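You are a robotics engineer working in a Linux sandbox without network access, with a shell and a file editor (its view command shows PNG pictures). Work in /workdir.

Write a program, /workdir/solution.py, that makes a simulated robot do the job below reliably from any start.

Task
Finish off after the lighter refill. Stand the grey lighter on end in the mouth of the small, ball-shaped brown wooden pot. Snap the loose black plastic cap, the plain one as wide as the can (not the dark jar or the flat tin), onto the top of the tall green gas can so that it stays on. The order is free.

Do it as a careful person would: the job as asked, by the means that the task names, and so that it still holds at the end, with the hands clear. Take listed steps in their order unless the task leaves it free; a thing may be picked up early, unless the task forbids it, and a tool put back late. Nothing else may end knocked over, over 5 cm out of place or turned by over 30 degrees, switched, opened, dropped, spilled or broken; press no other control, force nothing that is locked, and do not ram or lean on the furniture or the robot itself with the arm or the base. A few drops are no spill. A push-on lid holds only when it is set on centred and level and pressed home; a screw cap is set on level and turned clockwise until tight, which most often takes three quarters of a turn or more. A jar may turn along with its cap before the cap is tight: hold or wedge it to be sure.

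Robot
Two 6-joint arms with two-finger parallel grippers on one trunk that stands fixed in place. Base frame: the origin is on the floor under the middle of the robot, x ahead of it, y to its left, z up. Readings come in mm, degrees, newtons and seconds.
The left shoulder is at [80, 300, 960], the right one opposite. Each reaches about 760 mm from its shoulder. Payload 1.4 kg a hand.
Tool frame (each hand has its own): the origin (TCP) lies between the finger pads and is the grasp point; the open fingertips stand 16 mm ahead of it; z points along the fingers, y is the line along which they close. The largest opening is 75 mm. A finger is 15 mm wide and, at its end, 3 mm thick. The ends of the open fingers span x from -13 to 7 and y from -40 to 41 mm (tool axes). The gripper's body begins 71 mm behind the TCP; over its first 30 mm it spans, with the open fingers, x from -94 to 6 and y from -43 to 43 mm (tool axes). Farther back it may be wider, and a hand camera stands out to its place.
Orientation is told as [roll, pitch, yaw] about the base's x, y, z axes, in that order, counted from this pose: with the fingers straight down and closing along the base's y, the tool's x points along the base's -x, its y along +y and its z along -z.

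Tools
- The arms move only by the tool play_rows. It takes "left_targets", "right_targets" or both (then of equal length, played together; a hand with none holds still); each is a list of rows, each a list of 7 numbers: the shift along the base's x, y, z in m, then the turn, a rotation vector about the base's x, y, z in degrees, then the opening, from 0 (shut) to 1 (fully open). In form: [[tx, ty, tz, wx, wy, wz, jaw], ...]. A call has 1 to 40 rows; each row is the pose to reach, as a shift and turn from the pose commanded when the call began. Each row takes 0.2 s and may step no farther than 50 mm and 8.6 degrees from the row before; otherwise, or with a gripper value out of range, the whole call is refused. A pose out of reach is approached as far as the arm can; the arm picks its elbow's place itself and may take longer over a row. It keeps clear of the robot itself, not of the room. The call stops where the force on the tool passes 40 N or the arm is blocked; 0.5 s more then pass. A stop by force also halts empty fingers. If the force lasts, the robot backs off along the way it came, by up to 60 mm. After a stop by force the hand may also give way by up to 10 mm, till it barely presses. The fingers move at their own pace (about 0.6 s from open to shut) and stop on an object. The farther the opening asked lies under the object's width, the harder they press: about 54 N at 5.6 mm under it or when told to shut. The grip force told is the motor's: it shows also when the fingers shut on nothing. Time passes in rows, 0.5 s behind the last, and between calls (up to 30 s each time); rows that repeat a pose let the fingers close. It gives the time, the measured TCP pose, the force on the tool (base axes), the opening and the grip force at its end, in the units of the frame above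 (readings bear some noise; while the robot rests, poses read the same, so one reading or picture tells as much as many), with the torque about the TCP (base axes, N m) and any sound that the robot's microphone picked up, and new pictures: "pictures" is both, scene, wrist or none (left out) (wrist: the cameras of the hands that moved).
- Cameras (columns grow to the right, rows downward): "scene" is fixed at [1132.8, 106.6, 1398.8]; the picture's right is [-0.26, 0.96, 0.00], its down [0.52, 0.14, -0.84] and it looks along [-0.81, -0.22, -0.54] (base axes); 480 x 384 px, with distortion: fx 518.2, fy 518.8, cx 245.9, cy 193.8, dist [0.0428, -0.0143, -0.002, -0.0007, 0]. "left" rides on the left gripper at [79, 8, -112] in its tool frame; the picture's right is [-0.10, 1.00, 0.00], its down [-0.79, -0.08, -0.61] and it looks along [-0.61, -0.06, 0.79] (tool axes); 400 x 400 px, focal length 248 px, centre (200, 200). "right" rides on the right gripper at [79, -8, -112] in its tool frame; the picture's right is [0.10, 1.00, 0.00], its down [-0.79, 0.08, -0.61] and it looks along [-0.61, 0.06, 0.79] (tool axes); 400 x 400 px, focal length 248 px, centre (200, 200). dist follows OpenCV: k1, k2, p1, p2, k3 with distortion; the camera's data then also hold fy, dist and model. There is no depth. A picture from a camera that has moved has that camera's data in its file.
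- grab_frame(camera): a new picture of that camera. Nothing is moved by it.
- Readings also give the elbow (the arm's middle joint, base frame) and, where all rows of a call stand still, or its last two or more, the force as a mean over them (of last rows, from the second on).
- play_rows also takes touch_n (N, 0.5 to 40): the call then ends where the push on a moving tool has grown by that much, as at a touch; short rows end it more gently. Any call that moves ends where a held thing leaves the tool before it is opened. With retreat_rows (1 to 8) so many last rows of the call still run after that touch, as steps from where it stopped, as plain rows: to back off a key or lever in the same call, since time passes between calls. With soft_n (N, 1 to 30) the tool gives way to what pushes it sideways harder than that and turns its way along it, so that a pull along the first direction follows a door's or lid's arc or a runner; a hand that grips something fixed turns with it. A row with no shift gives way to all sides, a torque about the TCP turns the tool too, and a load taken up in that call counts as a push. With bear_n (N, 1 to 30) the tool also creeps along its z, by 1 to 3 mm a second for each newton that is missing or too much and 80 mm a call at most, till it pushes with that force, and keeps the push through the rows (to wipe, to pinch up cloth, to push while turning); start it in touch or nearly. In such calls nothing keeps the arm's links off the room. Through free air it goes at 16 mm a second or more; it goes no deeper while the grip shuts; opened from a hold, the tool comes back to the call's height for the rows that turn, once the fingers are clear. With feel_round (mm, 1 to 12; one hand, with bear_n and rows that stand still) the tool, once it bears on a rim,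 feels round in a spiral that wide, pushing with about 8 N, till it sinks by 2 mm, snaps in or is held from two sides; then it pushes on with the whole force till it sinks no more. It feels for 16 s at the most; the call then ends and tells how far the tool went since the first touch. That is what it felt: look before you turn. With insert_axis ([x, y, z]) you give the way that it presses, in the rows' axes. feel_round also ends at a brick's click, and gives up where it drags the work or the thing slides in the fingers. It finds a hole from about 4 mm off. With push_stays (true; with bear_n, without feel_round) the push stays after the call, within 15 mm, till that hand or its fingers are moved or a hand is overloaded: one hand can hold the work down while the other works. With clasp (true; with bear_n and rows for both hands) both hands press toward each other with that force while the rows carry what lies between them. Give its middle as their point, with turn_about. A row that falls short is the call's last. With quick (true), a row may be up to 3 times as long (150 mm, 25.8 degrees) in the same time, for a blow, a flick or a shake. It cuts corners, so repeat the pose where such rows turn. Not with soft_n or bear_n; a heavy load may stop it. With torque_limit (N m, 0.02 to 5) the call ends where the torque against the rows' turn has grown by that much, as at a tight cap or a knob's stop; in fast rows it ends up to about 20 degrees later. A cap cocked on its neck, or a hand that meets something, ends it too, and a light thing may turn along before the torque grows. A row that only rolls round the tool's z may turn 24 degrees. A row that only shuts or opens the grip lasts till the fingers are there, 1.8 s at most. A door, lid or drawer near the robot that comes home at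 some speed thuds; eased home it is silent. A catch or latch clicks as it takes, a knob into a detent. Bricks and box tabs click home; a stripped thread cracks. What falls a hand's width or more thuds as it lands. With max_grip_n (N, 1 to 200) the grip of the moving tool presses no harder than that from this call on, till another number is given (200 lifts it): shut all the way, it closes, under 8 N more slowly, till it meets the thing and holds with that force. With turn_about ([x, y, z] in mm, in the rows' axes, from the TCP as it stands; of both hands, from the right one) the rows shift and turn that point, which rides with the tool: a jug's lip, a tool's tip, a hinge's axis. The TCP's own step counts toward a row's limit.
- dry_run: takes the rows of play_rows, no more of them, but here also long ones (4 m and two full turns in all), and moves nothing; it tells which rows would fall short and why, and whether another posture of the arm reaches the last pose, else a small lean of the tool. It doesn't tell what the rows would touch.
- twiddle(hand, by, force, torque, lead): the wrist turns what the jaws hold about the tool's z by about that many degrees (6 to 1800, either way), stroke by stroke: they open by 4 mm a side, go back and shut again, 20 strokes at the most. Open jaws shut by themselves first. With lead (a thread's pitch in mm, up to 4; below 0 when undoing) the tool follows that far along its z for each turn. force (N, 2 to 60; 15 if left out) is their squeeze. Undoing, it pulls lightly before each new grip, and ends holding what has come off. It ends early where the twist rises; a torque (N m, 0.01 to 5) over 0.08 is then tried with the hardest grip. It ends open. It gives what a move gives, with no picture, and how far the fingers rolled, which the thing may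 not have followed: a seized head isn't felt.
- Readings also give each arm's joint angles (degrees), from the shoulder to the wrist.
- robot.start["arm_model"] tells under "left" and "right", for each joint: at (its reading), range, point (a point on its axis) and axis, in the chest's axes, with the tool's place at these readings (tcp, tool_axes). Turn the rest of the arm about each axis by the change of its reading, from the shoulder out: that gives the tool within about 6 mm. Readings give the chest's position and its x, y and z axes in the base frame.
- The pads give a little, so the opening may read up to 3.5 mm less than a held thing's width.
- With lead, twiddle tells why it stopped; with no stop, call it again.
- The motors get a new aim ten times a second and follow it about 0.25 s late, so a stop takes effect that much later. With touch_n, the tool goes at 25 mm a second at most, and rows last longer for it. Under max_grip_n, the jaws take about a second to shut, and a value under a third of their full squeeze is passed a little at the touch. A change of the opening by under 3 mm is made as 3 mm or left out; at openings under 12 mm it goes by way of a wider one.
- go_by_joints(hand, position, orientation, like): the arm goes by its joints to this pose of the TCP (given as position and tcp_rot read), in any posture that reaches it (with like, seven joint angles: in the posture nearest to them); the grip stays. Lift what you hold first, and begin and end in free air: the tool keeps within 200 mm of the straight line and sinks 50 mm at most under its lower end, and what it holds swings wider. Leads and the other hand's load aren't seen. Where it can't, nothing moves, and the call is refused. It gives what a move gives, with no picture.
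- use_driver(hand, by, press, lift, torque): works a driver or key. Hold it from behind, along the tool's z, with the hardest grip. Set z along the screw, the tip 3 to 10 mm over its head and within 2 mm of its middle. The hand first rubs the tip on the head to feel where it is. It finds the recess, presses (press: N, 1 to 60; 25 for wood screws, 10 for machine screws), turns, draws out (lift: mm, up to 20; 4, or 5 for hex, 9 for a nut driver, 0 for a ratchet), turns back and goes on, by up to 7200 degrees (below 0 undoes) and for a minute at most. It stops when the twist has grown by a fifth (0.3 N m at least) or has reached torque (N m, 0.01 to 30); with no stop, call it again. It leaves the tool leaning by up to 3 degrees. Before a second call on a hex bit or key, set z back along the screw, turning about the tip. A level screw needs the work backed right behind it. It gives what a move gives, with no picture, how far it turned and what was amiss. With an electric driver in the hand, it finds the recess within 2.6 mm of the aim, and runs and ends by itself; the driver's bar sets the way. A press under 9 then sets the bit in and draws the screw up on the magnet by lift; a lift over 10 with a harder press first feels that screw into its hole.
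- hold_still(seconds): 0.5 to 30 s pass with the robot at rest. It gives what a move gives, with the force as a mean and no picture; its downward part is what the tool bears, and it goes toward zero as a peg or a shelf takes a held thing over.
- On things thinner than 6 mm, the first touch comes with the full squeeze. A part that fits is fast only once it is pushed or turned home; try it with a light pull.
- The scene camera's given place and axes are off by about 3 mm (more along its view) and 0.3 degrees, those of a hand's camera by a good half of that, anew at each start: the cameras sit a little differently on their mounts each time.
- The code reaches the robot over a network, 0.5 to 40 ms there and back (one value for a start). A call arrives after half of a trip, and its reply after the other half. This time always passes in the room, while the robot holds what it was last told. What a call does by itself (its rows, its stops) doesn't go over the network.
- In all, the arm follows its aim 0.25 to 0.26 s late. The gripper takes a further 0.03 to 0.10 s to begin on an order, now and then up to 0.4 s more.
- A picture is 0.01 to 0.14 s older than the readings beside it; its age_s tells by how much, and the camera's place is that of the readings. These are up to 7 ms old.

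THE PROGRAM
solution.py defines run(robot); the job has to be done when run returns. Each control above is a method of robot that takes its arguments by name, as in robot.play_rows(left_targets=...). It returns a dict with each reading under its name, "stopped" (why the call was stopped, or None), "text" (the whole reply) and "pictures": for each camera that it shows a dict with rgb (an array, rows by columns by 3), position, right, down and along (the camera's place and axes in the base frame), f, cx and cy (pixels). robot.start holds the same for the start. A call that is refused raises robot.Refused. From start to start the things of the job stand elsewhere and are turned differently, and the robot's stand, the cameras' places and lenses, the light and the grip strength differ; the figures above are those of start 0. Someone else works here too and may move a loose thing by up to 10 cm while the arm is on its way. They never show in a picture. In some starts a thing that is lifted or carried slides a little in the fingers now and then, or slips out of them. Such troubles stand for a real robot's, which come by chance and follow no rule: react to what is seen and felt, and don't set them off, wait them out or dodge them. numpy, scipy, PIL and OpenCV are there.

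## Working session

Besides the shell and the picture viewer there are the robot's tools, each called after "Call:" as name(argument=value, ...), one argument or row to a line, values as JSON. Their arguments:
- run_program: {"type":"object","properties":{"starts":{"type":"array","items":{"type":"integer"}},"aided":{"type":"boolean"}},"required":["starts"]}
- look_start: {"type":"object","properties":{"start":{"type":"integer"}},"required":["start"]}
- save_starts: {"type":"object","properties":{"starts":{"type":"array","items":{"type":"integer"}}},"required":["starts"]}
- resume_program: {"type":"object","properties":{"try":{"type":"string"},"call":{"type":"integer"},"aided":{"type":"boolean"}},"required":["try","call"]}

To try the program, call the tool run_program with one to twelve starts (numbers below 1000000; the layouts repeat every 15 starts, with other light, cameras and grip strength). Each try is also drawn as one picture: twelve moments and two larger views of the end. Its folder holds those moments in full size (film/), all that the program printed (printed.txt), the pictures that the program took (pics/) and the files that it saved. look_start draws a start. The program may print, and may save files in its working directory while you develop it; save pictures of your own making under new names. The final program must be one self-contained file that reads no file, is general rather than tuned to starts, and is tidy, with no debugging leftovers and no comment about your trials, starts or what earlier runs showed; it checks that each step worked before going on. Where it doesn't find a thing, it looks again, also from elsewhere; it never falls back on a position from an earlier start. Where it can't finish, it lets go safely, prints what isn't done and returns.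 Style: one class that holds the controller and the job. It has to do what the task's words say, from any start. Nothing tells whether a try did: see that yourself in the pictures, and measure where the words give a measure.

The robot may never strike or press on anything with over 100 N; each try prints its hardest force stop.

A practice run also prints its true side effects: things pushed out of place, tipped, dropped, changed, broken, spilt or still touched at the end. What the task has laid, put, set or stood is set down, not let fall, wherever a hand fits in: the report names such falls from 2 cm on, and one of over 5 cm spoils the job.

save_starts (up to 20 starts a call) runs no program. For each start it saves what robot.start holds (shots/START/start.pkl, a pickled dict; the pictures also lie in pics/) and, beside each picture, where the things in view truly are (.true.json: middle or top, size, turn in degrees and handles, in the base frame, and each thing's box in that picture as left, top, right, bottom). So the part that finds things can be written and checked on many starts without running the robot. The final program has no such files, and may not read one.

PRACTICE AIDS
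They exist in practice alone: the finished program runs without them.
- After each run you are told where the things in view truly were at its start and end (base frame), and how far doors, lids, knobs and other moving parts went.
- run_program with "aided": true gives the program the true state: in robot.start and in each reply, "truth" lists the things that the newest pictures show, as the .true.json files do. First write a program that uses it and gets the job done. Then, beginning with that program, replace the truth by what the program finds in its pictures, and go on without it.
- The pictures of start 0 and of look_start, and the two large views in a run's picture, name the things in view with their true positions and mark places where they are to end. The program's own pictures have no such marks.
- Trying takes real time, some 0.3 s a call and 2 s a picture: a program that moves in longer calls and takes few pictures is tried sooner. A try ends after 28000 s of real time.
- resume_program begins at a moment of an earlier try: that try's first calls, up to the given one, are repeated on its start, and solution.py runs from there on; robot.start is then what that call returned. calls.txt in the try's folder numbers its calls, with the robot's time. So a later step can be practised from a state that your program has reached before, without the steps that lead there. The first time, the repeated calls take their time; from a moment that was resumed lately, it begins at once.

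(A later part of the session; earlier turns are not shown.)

```bash
cd /workdir; wc -l src/*; cat src/4_job*
```

```text
   22 src/1_head.py
  396 src/2_vision.py
  116 src/3_arm.py
  842 src/4_job.py
 1376 total

THINGS = ('can', 'cap', 'pot', 'lighter', 'torch')
SLOTS = {'left': slice(0, 12), 'right': slice(12, 24), 'scene': slice(24, 30),
         **{name: slice(30 + 3 * i, 33 + 3 * i) for i, name in enumerate(THINGS)}}
JOINT_ERROR, TCP_ERROR = spread(1.5, 4.5, 5.5, 5.5, 3.0, 2.5), 9.0
LOCAL_ERROR = spread(0.7, 0.7, 0.7, 3.0, 3.0, 3.0)
UNKNOWN_PLACE = spread(15.0, 60.0, 60.0)
TRACK_MERIT = {'can': 0.45, 'cap': 0.45, 'pot': 0.5, 'lighter': 0.5, 'torch': 0.55}
SEARCH_MERIT = {'can': 0.63, 'cap': 0.8, 'pot': 0.62, 'lighter': 0.5, 'torch': 0.65}
JUDGES = {'lighter': lighter_likeness, 'pot': pot_likeness, 'cap': cap_likeness, 'torch': torch_likeness}
BULK = {'can': (27, CAP_SEAT + CAP_HEIGHT), 'cap': (27, CAP_HEIGHT), 'pot': (28, POT_HEIGHT),
        'lighter': (13, LIGHTER_LENGTH), 'torch': (12, TORCH_LENGTH)}  # radius and length
GRIP_FORCE = {'can': 50, 'cap': 8, 'lighter': 20}
GRIP_WIDTH = {'can': (45, 58), 'cap': (38, 58), 'lighter': (18, 28)}
OPENING = {'cap': 75, 'lighter': 38}
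LAST_OPENING = {'cap': 75, 'lighter': 28}  # low fingers that close from afar would gather up paper under the thing
STANDING_WAYS = [(51.5, 0, pitch, lean) for lean in (0, 5, -5) for pitch in (-22, -24, -20)]
CARRYING_WAYS = list(itertools.product([37], (0, 180), (52, 48, 42, 30, 15, 0), (0, 5, -5, 9, -9)))
TAPS = [(0, 6, 8), (0, 9, 10), (0, 12, 11), (6, 15, 0), (7, 18, 0), (9, 22, 0)]  # first push, main push, pull
SURVEY = [np.array([x, y, TABLE]) for x in (520.0, 660.0) for y in (-300.0, -110.0, 80.0)]


class Job:
    """The controller and the job. A RuntimeError means that a step has to be tried again."""

    def __init__(self, robot):
        self.robot, self.reading = robot, robot.start
        self.arms = {hand: make_arm(robot.start, hand) for hand in HANDS}
        self.state = np.zeros(30 + 3 * len(THINGS))
        self.covariance = np.eye(len(self.state))
        self.covariance[SLOTS['scene'], SLOTS['scene']] = spread(0.25, 0.25, 0.25, 3.5, 3.5, 3.5)
        for hand, arm in self.arms.items():
            levers = forward(arm, arm.home)[1][3:] / TCP_ERROR
            joint_error = np.linalg.inv(np.linalg.inv(JOINT_ERROR) + levers.T @ levers)
            self.covariance[SLOTS[hand], SLOTS[hand]] = block_diag(joint_error, LOCAL_ERROR)
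            arm.lag, arm.jaw, arm.sighted = np.zeros(6), 1.0, False
            arm.load = arm.grip = arm.seat = arm.origin = None
            arm.mount, arm.mount_match = (np.eye(3), np.zeros(3)), 0.5
        self.places, self.hints, self.view = {}, {}, None
        self.elusive = {'lighter'}  # sought with a hand's camera first
        self.random = np.random.default_rng(0)
        self.potted = self.capped = self.snapped = False  # the first two only until a look shows otherwise
        self.spots = []
        self.taps = 0

    # Where the hands are

    def joints(self, hand):
        return np.array(self.reading[hand + '_joint angles'])[JOINTS]

    def opening(self, hand):
        return self.reading[hand + '_grip_width']

    def read_pose(self, hand):
        axes = Rotation.from_euler('xyz', self.reading[hand + '_tcp_rot'], degrees=True).as_matrix() @ DOWNWARD
        return axes, np.array(self.reading[hand + '_position'], float)

    def error_map(self, hand, joints):
        """From a hand's slot of the state (joint offsets, then a local rest) to its twist off the readings."""
        return np.c_[forward(self.arms[hand], joints)[1], np.eye(6)]

    def tool(self, hand):
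        """The best estimate of the true tool pose."""
        return nudge(self.read_pose(hand), self.error_map(hand, self.joints(hand)) @ self.state[SLOTS[hand]])

    def fade(self, hand, kept):
        """Keep only a share of what is known about that part of a hand's error which changes with posture."""
        local = slice(SLOTS[hand].start + 6, SLOTS[hand].stop)
        self.state[local] *= kept
        self.covariance[local] *= kept
        self.covariance[:, local] *= kept
        self.covariance[local, local] += (1.02 - kept ** 2) * LOCAL_ERROR

    def offset(self, hand, joints):
        """The twist from the arm model's tool pose at some joint readings to the true one."""
        misfit = twist_between(forward(self.arms[hand], self.joints(hand))[0], self.read_pose(hand))
        return misfit + self.error_map(hand, joints) @ self.state[SLOTS[hand]]

    def solve(self, hand, pose, joints=None, margin=1.5):
        """The joint readings that give a true tool pose, or None if it is out of reach."""
        arm = self.arms[hand]
        if joints is None:
            joints = inverse(arm, pose, np.r_[self.bearing(hand, pose[1]), arm.home[1:]])[0]
        joints, miss = inverse(arm, nudge(pose, -self.offset(hand, joints)), joints, margin)
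        return joints if miss < 1.5 else None

    def bearing(self, hand, point):
        return heading(point - self.arms[hand].points[0])

    def in_reach(self, point):
        return any(np.hypot(*(point[:2] - arm.points[0][:2])) < REACH for arm in self.arms.values())

    # Moving

    def rows(self, hand, path, pace):
        """The rows for a path of joint angles, each led by the play that friction takes up, and the last aim."""
        arm, before = self.arms[hand], self.joints(hand)
        poses, lag = [forward(arm, before + arm.lag)[0]], arm.lag
        for joints in path:
            lag, before = np.clip(lag + 12 * (joints - before), -PLAY, PLAY), joints
            poses += between(poses[-1], forward(arm, joints + lag)[0], 48 * pace, 8.4 * pace)
        twists = np.array([twist_between(poses[0], pose) for pose in poses[1:] + poses[-1:]])
        return np.c_[twists[:, 3:] / 1000, twists[:, :3], np.full(len(twists), arm.jaw)].tolist(), before + lag

    def drive(self, paths, **options):
        """Play a path of joint angles for each hand that is to move."""
        starts, aims = {hand: self.joints(hand) for hand in paths}, {}
        for hand, path in paths.items():
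            options[hand + '_targets'], aims[hand] = self.rows(hand, path, 3 if options.get('quick') else 1)
        self.reading = self.robot.play_rows(**options)
        self.snapped |= 'snap' in str(self.reading.get('heard'))
        shortfall = next((text for key, text in self.reading.items() if 'out of reach' in key), None)
        stopped = self.reading['stopped'] or shortfall  # either ends the call where the arm has got to
        for hand, aim in aims.items():
            short = np.zeros(6) if stopped else aim - self.joints(hand)
            self.arms[hand].lag = short if abs(short).max() > 3 else np.clip(short, -PLAY, PLAY)
            self.fade(hand, np.exp(-np.linalg.norm(self.joints(hand) - starts[hand]) / 60))
        if stopped:
            self.reading = self.robot.hold_still(seconds=1.5)
        for hand in paths:
            if self.arms[hand].load and self.opening(hand) < GRIP_WIDTH[self.arms[hand].load][0] - 6:
                raise RuntimeError(f'the {self.unload(hand)} slipped out of the fingers')
        if stopped:
            raise RuntimeError(f'an arm was stopped: {stopped}')

    def follow(self, hand, path):
        for first in range(0, len(path), 30):
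            self.drive({hand: path[first:first + 30]})

    def move(self, hand, goal, mm=22):
        """Go straight to a pose in steps of mm. The soft joints keep in step with each other only at a slow pace."""
        path = [self.joints(hand)]
        for pose in between(self.tool(hand), goal, mm, 5):
            joints = self.solve(hand, pose, path[-1])
            path += [] if joints is None else [joints]
        if joints is None:
            raise RuntimeError(f'the {hand} arm cannot reach')
        self.follow(hand, sweep(path, mm / 22))

    def aside(self, hand, joints, shift):
        """Joint readings for the tool shifted from where these have it; it may tilt to get there."""
        arm = self.arms[hand]
        return inverse(arm, nudge(forward(arm, joints)[0], np.r_[0, 0, 0, shift]), joints, 1.5, 0.7)[0]

    def withdraw(self, hand, back, up):
        here = self.tool(hand)
        shifts = np.linspace(0, shifted(here, back, up)[1] - here[1], int(np.hypot(back, up) / 11) + 2)[1:]
        self.follow(hand, [self.aside(hand, self.joints(hand), shift) for shift in shifts])

    def set_jaw(self, hand, width, force=200):
        if self.arms[hand].jaw != width / 75:
            self.arms[hand].jaw = width / 75
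            self.drive({hand: [self.joints(hand)] * 2}, max_grip_n=force)

    def room(self, hand, joints, opening, ignore=()):
        """The least clearance of the arm and its load from the table, the lamp, the other hand and the things."""
        arm, balls = self.arms[hand], hand_balls(hand, opening)
        if arm.load:
            radius, length = BULK[arm.load]
            balls = np.r_[balls, [(*on_axis(arm.grip, z), radius) for z in np.linspace(radius, length - radius, 5)]]
        pose, _, points = forward(arm, joints)
        pose = nudge(pose, self.offset(hand, joints))
        balls[:, :3] = balls[:, :3] @ pose[0].T + pose[1]
        heights = balls[:, 2] - balls[:, 3] - TABLE
        least = heights[balls[:, 3] == CAMERA_RADIUS].min() + 4 if 'table' in ignore else heights.min() + 4
        balls = np.r_[balls, np.c_[np.linspace(*points[2:4], 8), np.full(8, 42)]]
        least = min(least, (np.hypot(*np.maximum(LAMP - balls[:, :2], 0).T) - balls[:, 3]).min())
        if 'other hand' not in ignore:
            least = min(least, clearance(balls, on_axis(self.read_pose(other(hand)), -90), 95, 2000))
        for name, place in self.places.items():
            if name not in ignore:
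                radius, length = BULK[name]
                if name == 'pot' and self.potted and not self.holder('lighter'):
                    length = POT_FLOOR + LIGHTER_LENGTH
                upright = abs(place[0][2, 2]) > 0.7
                for z in (length / 2,) if upright else np.linspace(10, length - 10, 3):
                    middle = on_axis(place, z)
                    top = middle[2] + (length / 2 if upright else min(radius, place[1][2] - TABLE))
                    least = min(least, clearance(balls, middle, radius, top))
        return least

    def feasible(self, hand, poses, opening, ignore=(), margin=4):
        """The least clearance over some poses, or minus infinity if one is out of easy reach."""
        least = np.inf
        for pose in poses:
            joints = self.solve(hand, pose, margin=margin)
            if joints is None:
                return -np.inf
            least = min(least, self.room(hand, joints, opening, (*ignore, 'table', 'other hand')))
        return least

    def cross(self, hand, goal, height, ignore=()):
        """Rise to a height or as much above it as the known things need, swing across and come down at a pose."""
        ends, opening = [self.joints(hand), self.solve(hand, goal)], self.opening(hand)
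        if ends[1] is None:
            raise RuntimeError(f'the {hand} arm cannot reach')
        first, last = (self.room(hand, joints, opening, ignore) - 2 for joints in ends)
        needs = np.minimum([first, np.inf, last], 25)  # for the way up, across and down
        points, best = (self.tool(hand)[1], goal[1]), (-np.inf, None)
        height = height if 'can' in self.places else max(height, TABLE + 280)
        for inward, level in itertools.product((0, 70, 140), np.arange(height, max(TABLE + 320, height + 1), 45)):
            vias = [self.aside(hand, joints, max(level - point[2], 0) * UP - inward * along(self.bearing(hand, point)))
                    for joints, point in zip(ends, points)]
            legs = [sweep(leg) for leg in ((ends[0], vias[0]), vias, (vias[1], ends[1]))]
            rooms = np.array([min(self.room(hand, joints, opening, ignore) for joints in leg) for leg in legs])
            if all(rooms >= np.minimum(needs, 5)):
                best = max(best, (min(rooms - needs), sum(legs, [])), key=lambda way: way[0])
            if best[0] >= 0:
                break
        if best[1] is None:
            raise RuntimeError(f'the {hand} arm finds no free way')
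        self.follow(hand, best[1])

    def park(self, hand):
        point, side = self.tool(hand)[1], 1 if hand == 'left' else -1
        if point[0] > 420 or point[1] * side < 230 or point[2] < TABLE + 100:
            self.cross(hand, (attitude(0, 8), np.array([340.0, 260 * side, TABLE + 200])), TABLE + 170)

    def travel(self, hand, goal, height=TABLE + 120):
        """Get the other arm out of the way, then bring this one to a pose."""
        self.park(other(hand))
        self.cross(hand, goal, height)

    def settle(self, hand, aim, check, point, tolerances):
        """Bring a point of the tool to where aim() has it, within tolerances ahead, sideways and in height.

        The big joints stick and slip by a millimetre or two, so the wrist alone makes the last steps.
        """
        for attempt in range(9):
            check()
            goal, here = aim(), self.tool(hand)
            scale = turn([0, 0, 90 - heading(goal[0][:, 1])]) / np.array(tolerances)[:, None]
            miss = scale @ (goal[0] @ point + goal[1] - here[0] @ point - here[1])
            askew = np.linalg.norm(turn_between(here[0], goal[0])) > 4
            if np.linalg.norm(miss) < 1 + 0.13 * attempt and not askew:
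                return
            wrist = forward(self.arms[hand], self.joints(hand))[1][:, 3:5]
            effect = scale @ (wrist[3:] + np.radians(np.cross(wrist[:3].T, here[0] @ point)).T)
            step = np.linalg.lstsq(effect, miss, rcond=None)[0]
            if askew or abs(step).max() > 2 or np.linalg.norm(miss - effect @ step) > 0.8 + 0.13 * attempt:
                self.move(hand, goal, mm=8)
            else:
                step = np.sign(step) * np.maximum(abs(step) - 0.1, 0)
                self.drive({hand: [self.joints(hand) + np.r_[0, 0, 0, step, 0]]})
        raise RuntimeError(f'the {hand} hand does not settle')

    # Looking

    def look(self, camera):
        picture = self.robot.grab_frame(camera=camera)['pictures'][camera]
        if camera == 'scene':
            view = make_view(picture)
            view.told = view.camera
            return view
        arm, view = self.arms[camera], make_view(picture, camera, self.opening(camera))
        told = compose(invert(self.read_pose(camera)), view.camera)
        if self.opening(camera) > 73 and arm.mount_match < 0.9:
            fit = measure_mount(picture, told, self.opening(camera))
            if fit.match > arm.mount_match:
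                arm.mount, arm.mount_match = invert(fit.pose), fit.match
        view.in_tool = compose(arm.mount, told)
        if arm.load:
            self.check_grip(view)
        return view

    def check_grip(self, view):
        """Measure how the load sits in the fingers, then keep it out of the search for other things."""
        arm = self.arms[view.hand]
        view.camera = view.in_tool
< truncated lines 275-528 >
...          hand, [pinch(can + z * UP, self.bearing(hand, can), pitch) for z in heights], opening, ('can',), 3) > 0]

    def fetch_cap(self):
        self.find('can')
        try:
            self.find('cap')
        except RuntimeError:
            self.capped = True  # it may be on the can after all
            raise
        can, cap, plans = self.places['can'][1], self.places['cap'][1], []
        for hand in HANDS:
            reaches = self.pitches_over_can(hand, range(32, 56, 4), (CAP_SEAT + 12, CAP_SEAT + 45), 75)
            for pitch in (40, 44, 48, 52):
                if pitch in reaches:
                    for swing in (0, -15, 15, -30, 30):
                        yaw = self.bearing(hand, cap) + swing
                        grasp = self.cap_grasp(yaw, pitch)
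                        room = self.feasible(hand, [grasp, shifted(grasp, 25, 60)], 75, ('cap',), 3)
                        spare = min(pitch - reaches[0], 8) + 3 * (hand == 'left')
                        plans.append((min(room, 15) + spare - 0.05 * (abs(swing) + pitch), hand, yaw, pitch))
        merit, hand, yaw, pitch = max(plans, default=(-np.inf,) * 4)
        if merit < 0:
            raise RuntimeError('the cap is out of reach')
        self.prepare(hand, (can + cap) / 2)
        self.take(hand, 'cap', lambda: self.cap_grasp(yaw, pitch), [(35, 75), (10, 40), (0, 0)], (3, 3, 3))

    def prepare(self, hand, point):
        """Have an arm's error measured before it comes near a point."""
        if not self.arms[hand].sighted:
            self.overlook(hand, point)

    def seat_cap(self, hand):
        self.find('can')

        def over(height, back=0.0):
            can = self.places['can'][1]
            return shifted(self.holding_at(hand, can + height * UP, self.bearing(hand, can)), back)

        def check():
            self.watch(hand, 'can')

        goal, self.capped, self.snapped = over(CAN_TOP + 22, 45), True, False
        self.travel(hand, goal, goal[1][2])
        check()
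        self.move(hand, over(CAN_TOP + 6), mm=10)
        check()
        for height, tolerances in ((CAP_SEAT + 16, (2.5, 2, 4)), (CAP_SEAT + 7, (1.5, 1.2, 3))):
            self.move(hand, over(height), mm=6)
            self.settle(hand, lambda: over(height), check, self.arms[hand].grip[1], tolerances)
        self.move(hand, over(CAP_SEAT - 1), mm=4)
        self.look(hand)
        self.release(hand, 75, 55, 25)
        self.check_cap(hand)

    def check_cap(self, hand):
        """See that the cap sits on the can, level and centred."""
        self.watch(hand, 'can')
        self.assume('cap', standing(self.places['can'][1], CAP_SEAT), 1.0)
        self.capped = shoulder_hidden(self.view, self.places['can']) and self.match(self.view, 'cap').merit > 0.3
        del self.places['cap']
        if not self.capped:
            raise RuntimeError('the cap is not on the can')

    def can_grasp(self, hand, back=0.0):
        can = self.places['can'][1]
        axes = attitude(self.bearing(hand, can), 76)
        return shifted((axes, can + 97 * UP - axes @ PAD / 2), back, 0.1 * back)

    @contextlib.contextmanager
    def holding_can(self, hand):
        """Grip the can from the side where it stands, and draw the hand back again afterwards."""
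        outside = self.can_grasp(hand, 110)
        self.set_jaw(hand, 75)
        self.cross(hand, outside, TABLE + 120, ['other hand'])
        try:
            for back in (55, 0):
                self.watch(hand, 'can')
                outside = self.can_grasp(hand, 110)
                self.move(hand, self.can_grasp(hand, back), mm=12)
            self.settle(hand, lambda: self.can_grasp(hand), lambda: self.watch(hand, 'can'), PAD, (3, 2, 6))
            self.set_jaw(hand, 0, GRIP_FORCE['can'])
            if not GRIP_WIDTH['can'][0] < self.opening(hand) < GRIP_WIDTH['can'][1]:
                raise RuntimeError('the fingers missed the can')
            yield
        finally:
            self.set_jaw(hand, 75)
            self.move(hand, outside, mm=12)

    def tap(self, hand):
        """One short push on the cap, which the other hand meets by lifting the can if it is able to.

        That keeps the push off the paper under the can, which would ruck up and shift what lies on it.
        """
        helper, joints = other(hand), self.joints(hand)
        grasps = [self.can_grasp(helper, back) for back in (0, 110)]
        able = self.arms[helper].sighted and self.feasible(helper, grasps, 75, ('can',)) > 10
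        taps = [(first, push, pull) for first, push, pull in TAPS if able or not pull]
        first, push, pull = taps[min(self.taps, len(taps) - 1)]
        self.taps += 1
        paths = {hand: [bent(self.arms[hand], joints, TIP, -force) for force in (0, first, push, 0)]
                 + [self.aside(hand, joints, 12 * UP)] * 6}
        with self.holding_can(helper) if pull else contextlib.nullcontext():
            if pull:
                paths[helper] = [bent(self.arms[helper], self.joints(helper), PAD, force)
                                 for force in (1.2, 1.2, pull, *np.linspace(4.5, 0, 7))]
            with contextlib.suppress(RuntimeError):  # a stop only cuts the push short
                self.drive(paths, quick=True)
        self.covariance[SLOTS['can'], SLOTS['can']] += spread(2, 6, 6)  # the can may have come down elsewhere

    def press_cap(self):
        """Bring the shut fingertips over the middle of the seated cap, tap it, and listen for the snap."""
        self.find('can')
        can, top = self.places['can'][1], CAP_SEAT + CAP_HEIGHT
        plans = [(pitch, hand) for hand in HANDS
                 for pitch in self.pitches_over_can(hand, range(16, 62, 3), (top + 1, top + 26), 0)]
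        if not plans:
            raise RuntimeError('the can is out of reach')
        pitch, hand = min(plans)
        axes = attitude(self.bearing(hand, can), pitch)

        def over(height):
            return axes, self.places['can'][1] + (top + height) * UP - axes @ TIP

        self.prepare(hand, can)
        self.travel(hand, shifted(over(25), 30), TABLE + 240)
        self.set_jaw(hand, 75)
        self.check_cap(hand)
        if not self.snapped:
            self.set_jaw(hand, 0)
            self.move(hand, over(24), mm=12)
            self.watch(hand, 'can')
            self.move(hand, over(14), mm=6)
            self.settle(hand, lambda: over(14), lambda: self.watch(hand, 'can'), TIP, (2.5, 2, 2.5))
            self.tap(hand)
            self.move(hand, shifted(over(25), 30), mm=10)
            self.set_jaw(hand, 75)
            self.check_cap(hand)
        self.park(hand)
        if not self.snapped:
            raise RuntimeError('the cap does not snap')

    def advance_cap(self):
        if self.holder('cap'):
            self.seat_cap(self.holder('cap'))
        elif self.capped:
            self.press_cap()
        else:
            self.fetch_cap()
        return self.capped and self.snapped

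    # The lighter

    def lighter_grasp(self, pose, distance, flip, pitch, lean):
        point = on_axis(pose, distance) - (4.3 - 0.27 * abs(lean)) * UP
        return pinch(point, heading(pose[0][:, 2]) + flip, pitch, lean)

    def lighter_ways(self, hand, place, ways, margin=2.5):
        """Those ways to take the lighter that are free and in reach, the best first."""
        rated = []
        for way in ways:
            grasp = self.lighter_grasp(place, *way)
            room = self.feasible(hand, [grasp, shifted(grasp, up=50)], OPENING['lighter'], ('lighter',), margin)
            if room > 3:
                rated.append((min(room, 11) - 0.7 * abs(way[3]) + 0.02 * abs(way[2]), way))
        return [way for _, way in sorted(rated, reverse=True)]

    def plan_lighter(self):
        """A hand and a way to take the lighter for standing it up, or else for laying it down better."""
        for way in self.lighter_ways('right', self.places['lighter'], STANDING_WAYS):
            return 'right', way
        self.seek_spots()
        place = self.places['lighter']
        for hand in HANDS[::-1]:
            for way in self.lighter_ways(hand, place, CARRYING_WAYS):
                if self.choose_spot(hand, compose(invert(self.lighter_grasp(place, *way)), place), 4):
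                    return hand, way
        raise RuntimeError('the lighter is out of reach')

    def fetch_lighter(self):
        self.find('lighter')
        hand, way = self.plan_lighter()
        self.prepare(hand, self.places['lighter'][1])

        def grasp():
            return self.lighter_grasp(self.places['lighter'], *way)

        from_behind = way[2] > 20 and self.solve(hand, shifted(grasp(), 25, 65)) is not None
        self.take(hand, 'lighter', grasp, [(25, 65) if from_behind else (0, 50), (0, 25), (0, 5)], (4, 2, 1))

    def seek_spots(self):
        """Find bare places where the lighter can lie across the right arm's reach and be taken for standing it up."""
        self.overlook('right', np.array([520.0, -270.0, TABLE]), ['pot'])
        self.aim_camera(self.view)
        xs, ys = np.arange(400.0, 620, 2), np.arange(-480.0, -40, 2)
        bare, options = bare_table(self.view, xs, ys), []
        for i, j, swing in itertools.product(range(10, 80, 5), range(20, len(ys) - 20, 10), (86, 93, 79, -86, -93)):
            middle = np.array([xs[i], ys[j], TABLE])
            yaw = self.bearing('right', middle) + swing
            ends = np.round([i, j] + np.outer([-17, 0, 17], along(yaw)[:2])).astype(int)
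            border = bare[tuple(ends.T)].min()
            if border > 20:
                cost = 0.4 * xs[i] + 0.03 * abs(ys[j] + 260) - min(border, 42)
                cost += 0.5 * abs(abs(swing) - 86) + 5 * (swing < 0)
                options.append((cost, lying(middle - 40 * along(yaw), yaw, LIGHTER_HALF)))
        options.sort(key=lambda option: option[0])
        good = (spot for _, spot in options if self.feasible('right', [
            shifted(self.lighter_grasp(spot, *STANDING_WAYS[0]), up=up) for up in (0, 50)], 45, ('lighter',), 3) > 15)
        self.spots = list(itertools.islice(good, 40))

    def choose_spot(self, hand, grip, margin, tilt=0):
        """The best bare place at which this grip can lay the lighter down, one end first by tilt, or None."""
        for axes, foot in self.spots:
            spot = axes @ turn([0, tilt, 0]), foot + max(LIGHTER_BODY * np.sin(np.radians(tilt)), 0) * UP
            poses = [shifted(compose(spot, invert(grip)), up=up) for up in (0, 35)]
            if self.feasible(hand, poses, 45, ('lighter',), margin) > 8:
                return spot
        return None

    def lay_lighter(self, hand):
        for margin, tilt in ((4, 0), (2, 0), (2, 4), (2, -4), (2, 8), (2, -8), (2, 13), (2, -13)):
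            spot = self.choose_spot(hand, self.arms[hand].grip, margin, tilt)
            if spot:
                self.set_down(hand, spot)
                self.assume('lighter', lying(spot[1], heading(spot[0][:, 2]), LIGHTER_HALF), 5)
                return self.watch(hand, 'lighter')
        raise RuntimeError('there is no room to turn the lighter')

    def stand_lighter(self, hand):
        self.find('pot')
        arm, pot = self.arms[hand], self.places['pot'][1]
        plans = []
        for swing in (0, 15, -15, 30, -30, 45, -45):
            yaw = self.bearing(hand, pot) + swing
            poses = [shifted(self.holding_at(hand, pot + z * UP, yaw), back)
                     for z, back in ((POT_FLOOR + 2, 0), (65, 0), (65, 50))]
            plans.append((min(self.feasible(hand, poses, 40, ('pot',), 3), 18) - 0.05 * abs(swing), yaw))
        room, yaw = max(plans)
        if room < 0:
            raise RuntimeError('the pot is out of reach')

        def over(height, back=0.0):
            return shifted(self.holding_at(hand, self.places['pot'][1] + height * UP, yaw), back)

        goal, self.potted = over(POT_HEIGHT + 12, 55), True
        self.travel(hand, goal, goal[1][2] - 40)
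        self.watch(hand, 'pot')
        for height in (POT_HEIGHT + 9, POT_FLOOR + 17):
            self.move(hand, over(height), mm=10)
            self.settle(hand, lambda: over(height), lambda: self.watch(hand, 'pot'), arm.grip[1], (2, 1.5, 5))
        self.move(hand, over(POT_FLOOR + 1), mm=5)
        self.release(hand, 55, 65, 20)

    def check_lighter(self):
        """See from above that the lighter fills the pot's dark mouth."""
        self.find('pot')
        self.overlook('right', self.places['pot'][1])
        self.potted = mouth_light(self.view, self.places['pot']) > 0.65
        if not self.potted:
            raise RuntimeError('the lighter is not in the pot')

    def advance_lighter(self):
        hand = self.holder('lighter')
        if hand and all(self.arms[hand].grip[0][::2, 2] < -0.2):  # held so that tilting the hand up stands it up
            self.stand_lighter(hand)
        elif hand:
            self.lay_lighter(hand)
        elif self.potted:
            self.check_lighter()
            return True
        else:
            self.fetch_lighter()
        return False

    # The whole job

    def let_go(self, hand):
        """Put the load back where it was taken from, or else straight down."""
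        arm = self.arms[hand]
        with contextlib.suppress(RuntimeError, self.robot.Refused):
            if arm.load:
                self.set_down(hand, arm.origin)
        with contextlib.suppress(RuntimeError, self.robot.Refused):
            if arm.load:
                axes, foot = compose(self.tool(hand), arm.grip)
                self.withdraw(hand, 0, TABLE - (SHAPES[arm.load][0].points @ axes.T + foot)[:, 2].min())
        with contextlib.suppress(RuntimeError, self.robot.Refused):
            if arm.load:
                self.release(hand, 75)

    def persist(self, advance):
        """Advance a part of the job step by step. After three setbacks, put down what is held and begin afresh."""
        for _ in range(3):
            setbacks = 0
            for _ in range(12):
                try:
                    if advance():
                        return True
                except (RuntimeError, self.robot.Refused) as trouble:
                    print(f'Setback: {trouble}.')
                    setbacks += 1
                    if setbacks == 3:
                        break
            for hand in HANDS:
                self.let_go(hand)
        return False

    def run(self):
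        self.observe('scene', ['can', 'pot', 'cap', 'torch'])
        potted = self.persist(self.advance_lighter)
        if not self.persist(self.advance_cap):
            print('Not done: the cap is not snapped onto the can.')
        if not potted and not self.persist(self.advance_lighter):  # the loose cap may have been in the way
            print('Not done: the lighter does not stand in the pot.')
        for hand in HANDS:
            with contextlib.suppress(RuntimeError, self.robot.Refused):
                self.park(hand)


def run(robot):
    Job(robot).run()
```

```bash
cd /workdir; sed -n 270,530p src/4_job.py
```

```text
        if arm.load == 'cap':
            squeeze = min((self.opening(view.hand) + 1.5) / 54, 1)
            oval = rings(*CAP_PROFILE) * [1.4 - 0.4 * squeeze, squeeze, 1]
            view.shapes['cap'] = [contour(oval, 'dark inside', bleed=0.45)]
        axes, foot = compose(self.tool(view.hand), arm.grip)
        if arm.load == 'cap' or axes[2, 2] < 0.7 or foot[2] > TABLE + POT_HEIGHT:
            steady = SimpleNamespace(pose=arm.seat, covariance=spread(0.3, 0.3, 0.3, 0.4, 0.4, 0.4))
            loose = SimpleNamespace(pose=arm.seat, covariance=spread(2, 5, 2, 5, 1, 5))
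            fit = locate(view, arm.load, [arm.seat], 4, lambda pose: steady)
            slid = locate(view, arm.load, self.scatter(loose, 8, 2), 12, lambda pose: loose)
            end_on = arm.load == 'lighter' and arm.grip[0][2, 2] > 0
            if slid.merit > max(0.5, fit.merit + (0.4 if end_on else 0.15)):
                fit, arm.seat = slid, slid.pose
            if fit.merit > 0.45:
                arm.grip = fit.pose
        blank_out(view, arm.load, arm.grip)

    def scatter(self, prior, count, scale=1):
        draws = self.random.multivariate_normal(np.zeros(6), prior.covariance, count)
        return [prior.pose] + [nudge(prior.pose, scale * twist) for twist in draws]

    def aim_camera(self, view):
        if view.hand:
            view.camera = compose(self.tool(view.hand), view.in_tool)
        else:
            view.camera = nudge(view.told, self.state[SLOTS['scene']])

    def expectation(self, view, name, pose, anew=False):
        """How far off a thing at the pose may appear, given all that is uncertain about it and the camera."""
        link, covariance = np.zeros((6, len(self.state))), self.covariance.copy()
        link[2:5, SLOTS[name]] = np.eye(3)
        if anew:
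            covariance[SLOTS[name]] = covariance[:, SLOTS[name]] = 0
            covariance[SLOTS[name], SLOTS[name]] = UNKNOWN_PLACE
        pivot = self.tool(view.hand)[1] if view.hand else view.camera[1]
        lever = -np.eye(6)
        lever[3:, :3] = np.radians(np.cross(pose[1] - pivot, np.eye(3))).T
        own = self.error_map(view.hand, self.joints(view.hand)) if view.hand else np.eye(6)
        link[:, SLOTS[view.hand or 'scene']] = lever @ own
        tilt = 1.2 if name == 'lighter' or pose[1][2] > TABLE + 100 else 0.4
        noise = spread(tilt, tilt, 1, 0.5, 0.5, 0.5)
        sight = pose[1] - view.camera[1]
        noise[3:, 3:] += np.outer(sight, sight) * (3e-5 * np.linalg.norm(sight) + 0.003) ** 2
        return SimpleNamespace(pose=pose, link=link, state=covariance, covariance=link @ covariance @ link.T + noise)

    def learn(self, name, fit):
        """Condition the hands' errors and the things' places on a fit."""
        prior = fit.prior
        gain = prior.state @ prior.link.T @ np.linalg.inv(prior.covariance)
        self.covariance = prior.state - gain @ (prior.covariance - fit.covariance) @ gain.T
        self.covariance = (self.covariance + self.covariance.T) / 2
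        change = gain @ fit.twist
        self.state[:30] += change[:30]
        for hand, arm in self.arms.items():
            arm.limits = np.clip(arm.range, *(EASY_RANGE - self.state[SLOTS[hand]][:6]))
        self.places[name] = prior.pose
        for thing, pose in self.places.items():
            self.places[thing] = nudge(pose, np.r_[0, 0, change[SLOTS[thing]], 0])

    def match(self, view, name):
        """The best fit of a thing around its known place."""
        self.aim_camera(view)
        prior = self.expectation(view, name, self.places[name])
        doubt = np.sqrt(prior.covariance.diagonal()[3:].max())
        return locate(view, name, self.scatter(prior, 24 if doubt > 8 else 3), 2.5 * doubt + 4, lambda pose: prior)

    def track(self, view, name):
        """Confirm a thing at its known place."""
        fit = self.match(view, name)
        if fit.merit > TRACK_MERIT[name] and fit.surprise < 5:
            self.learn(name, fit)
            return True
        return False

    def search(self, view, name, near=None, reach=130):
        """Look for a thing all over the table, or within reach of a point."""
        self.aim_camera(view)
        spots = np.stack(np.meshgrid(*(np.arange(low + 20, high, 45) for low, high in TABLE_AREA.T)), 2).reshape(-1, 2)
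        spots = spots[[name == 'torch' or self.in_reach(spot) for spot in spots]]
        if near is not None:
            spots = spots[np.hypot(*(spots - near[:2]).T) < reach + 30]
        if name == 'lighter':
            spots = spots[np.linalg.norm(np.c_[spots, np.full(len(spots), TABLE)] - view.camera[1], axis=1) < 500]
            guesses = [lying(spot, yaw, LIGHTER_HALF) for spot in spots for yaw in range(0, 360, 10)]
        else:
            guesses = [standing(spot) for spot in spots]
        if view.hand and name != 'lighter':
            priors, guesses = [self.expectation(view, name, guess) for guess in guesses], []
            tilt_and_height = np.array([1, 1, 0, 0, 0, 1])
            for prior in priors:
                prior.covariance *= np.outer(tilt_and_height, tilt_and_height)
                guesses += self.scatter(prior, 4)

        def expect(pose):
            rest = lying(pose[1], heading(pose[0][:, 2]), LIGHTER_HALF) if name == 'lighter' else standing(pose[1])
            return self.expectation(view, name, rest, anew=True)

        fit = locate(view, name, guesses, 28, expect, JUDGES.get(name))
        if fit.merit < SEARCH_MERIT[name] or name != 'torch' and not self.in_reach(fit.pose[1]):
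            return False
        rivals = {thing for thing, pose in self.places.items() if np.hypot(*(fit.pose[1] - pose[1])[:2]) < 30} - {name}
        if rivals == {'torch'} and self.match(view, 'torch').merit < TRACK_MERIT['torch']:
            self.forget('torch')
        elif rivals:
            return False
        self.learn(name, fit)
        if name == 'torch':  # a plain rod's outline can slip along itself
            self.assume(name, self.places[name], 18)
        return True

    def observe(self, camera, wanted=()):
        """Take a picture, confirm the known things in it and seek the wanted ones. Returns those seen."""
        view = self.view = self.look(camera)
        if self.capped and not self.holder('cap'):
            bare = self.match(view, 'can').merit if 'can' in self.places else 0
            view.shapes['can'] = CAPPED_CAN
            if bare and bare > self.match(view, 'can').merit + 0.1:
                view.shapes['can'] = SHAPES['can']
        known = [name for name in THINGS if name in self.places]
        if view.hand and not self.arms[camera].sighted:
            known.sort(key=lambda name: -self.match(view, name).merit)
        seen = [name for name in known if self.track(view, name)]
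        for name in THINGS:
            near = self.places[name][1] if name in self.places else None
            missed = name == 'can' and name in known and name not in seen and self.match(view, name).shown > 0.4
            if (missed or name in wanted and name not in seen) and self.search(view, name, near):
                seen.append(name)
        if view.hand and seen:
            self.arms[camera].sighted = True
        return seen

    def watch(self, hand, name):
        """Look at a thing that the hand is about to work on; it has to be where it was, at least once it is at rest."""
        before = self.places[name]
        for wanted in ((), (name,)):
            seen = name in self.observe(hand, wanted)
            if seen and np.linalg.norm(self.places[name][1] - before[1]) < 20:
                return
            if not wanted:
                self.reading = self.robot.hold_still(seconds=2)
                self.fade(hand, 0.5)
                self.assume(name, before, 8)
        if not seen:
            self.forget(name)
            self.elusive.add(name)
        raise RuntimeError(f'the {name} is not where it was')

    def forget(self, name):
        self.hints[name] = self.places.pop(name)[1]

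    def overlook(self, hand, point, wanted=()):
        """Look down on a point of the table from high up, as steeply as the arm can. Returns what is seen."""
        for pitch in range(6, 52, 3):
            axes = attitude(self.bearing(hand, point), pitch)
            lens, sight = axes @ LENS, axes @ SIGHT
            pose = axes, np.r_[point[:2], TABLE] + sight * (235 + lens[2]) / sight[2] - lens
            if self.feasible(hand, [pose], 75) > 40:
                self.travel(hand, pose, TABLE + 170)
                if not self.arms[hand].load:
                    self.set_jaw(hand, 75)
                return self.observe(hand, wanted)
        return []

    def find(self, name):
        """Make sure that a thing's place is known, looking from one place after another."""
        if name in self.places or name not in self.elusive and name in self.observe('scene', [name]):
            return
        hint = self.hints.get(name, self.places['can'][1] - [0, 50, 0] if 'can' in self.places else SURVEY[1])
        for point in [hint] + sorted(SURVEY, key=lambda point: np.linalg.norm((point - hint)[:2])):
            if name in self.overlook('right', point, {name, 'can', 'torch'} - set(self.places)):
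                return
        if name not in self.observe('scene', [name]):
            raise RuntimeError(f'the {name} is not to be seen')

    # Grasping

    def take(self, hand, name, grasp, standoffs, tolerances):
        """Come at a thing by steps, correcting by sight, then grip it and lift it a little."""
        arm = self.arms[hand]
        self.set_jaw(hand, OPENING[name])
        self.travel(hand, shifted(grasp(), *standoffs[0]))
        self.watch(hand, name)
        for standoff in standoffs[1:]:
            if self.feasible(hand, [grasp()], OPENING[name], (name,), 1.5) < 0:
                raise RuntimeError(f'the way to the {name} is blocked')
            self.move(hand, shifted(grasp(), *standoff), mm=15)
            if any(standoff):
                self.watch(hand, name)
        self.set_jaw(hand, LAST_OPENING[name])
        self.settle(hand, grasp, lambda: self.watch(hand, name), PAD, tolerances)
        axes, foot = self.places[name]
        axes = turn([0, 0, heading(grasp()[0][:, 1]) - 90]) if name == 'cap' else axes
        self.set_jaw(hand, 0, GRIP_FORCE[name])
        grip = compose(invert(self.tool(hand)), (axes, foot))
        if not GRIP_WIDTH[name][0] < self.opening(hand) < GRIP_WIDTH[name][1]:
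            self.forget(name)
            self.set_jaw(hand, OPENING[name])
            self.withdraw(hand, 0, 50)
            raise RuntimeError(f'the fingers missed the {name}')
        arm.load, arm.origin = name, (axes, foot)
        arm.grip = arm.seat = grip[0], grip[1] - [0, on_axis(grip, BULK[name][1] / 2)[1], 0]
        self.forget(name)
        self.withdraw(hand, 0, 30)
        self.look(hand)

    def unload(self, hand):
        name, self.arms[hand].load = self.arms[hand].load, None
        self.hints[name] = self.tool(hand)[1]
        return name

    def release(self, hand, width, back=0.0, up=50.0):
        """Open the fingers and take them away. What they held is taken to stay where it is."""
        self.unload(hand)
        self.set_jaw(hand, width)
        self.withdraw(hand, back, up)

    def set_down(self, hand, spot):
        arm, name = self.arms[hand], self.arms[hand].load

        def over(height):
            return shifted(compose(spot, invert(arm.grip)), up=height)

        self.travel(hand, over(35), TABLE + 70)
        self.observe(hand)
        self.move(hand, over(-2.5), mm=6)
        self.release(hand, min(OPENING[name] + 6, 75), 15, 55)

    def assume(self, name, pose, doubt):
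        self.places[name] = pose
        self.covariance[SLOTS[name]] = self.covariance[:, SLOTS[name]] = 0
        self.covariance[SLOTS[name], SLOTS[name]] = spread(doubt, doubt, doubt)

    def holder(self, name):
        return next((hand for hand in HANDS if self.arms[hand].load == name), None)

    def holding_at(self, hand, point, yaw):
        """The tool pose at the given heading that has its load upright with its foot at the point."""
        axes, foot = self.arms[hand].grip
        axis = axes[:, 2]
        pitch = np.degrees(np.arctan2(-axis[0], -axis[2]))
        lean = np.degrees(np.arcsin(axis[1]))
        tool = attitude(yaw, pitch, lean)
        return tool, point - tool @ foot

    # The cap

    def cap_grasp(self, yaw, pitch):
        return pinch(self.places['cap'][1] + 12 * UP, yaw, pitch)

    def pitches_over_can(self, hand, pitches, heights, opening):
        """Those pitches at which the fingertips reach all these heights on the can's axis."""
        can = self.places['can'][1]
        return [pitch for pitch in pitches if self.feasible(
            hand, [pinch(can + z * UP, self.bearing(hand, can), pitch) for z in heights], opening, ('can',), 3) > 0]

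    def fetch_cap(self):
        self.find('can')
        try:
            self.find('cap')
        except RuntimeError:
            self.capped = True  # it may be on the can after all
```

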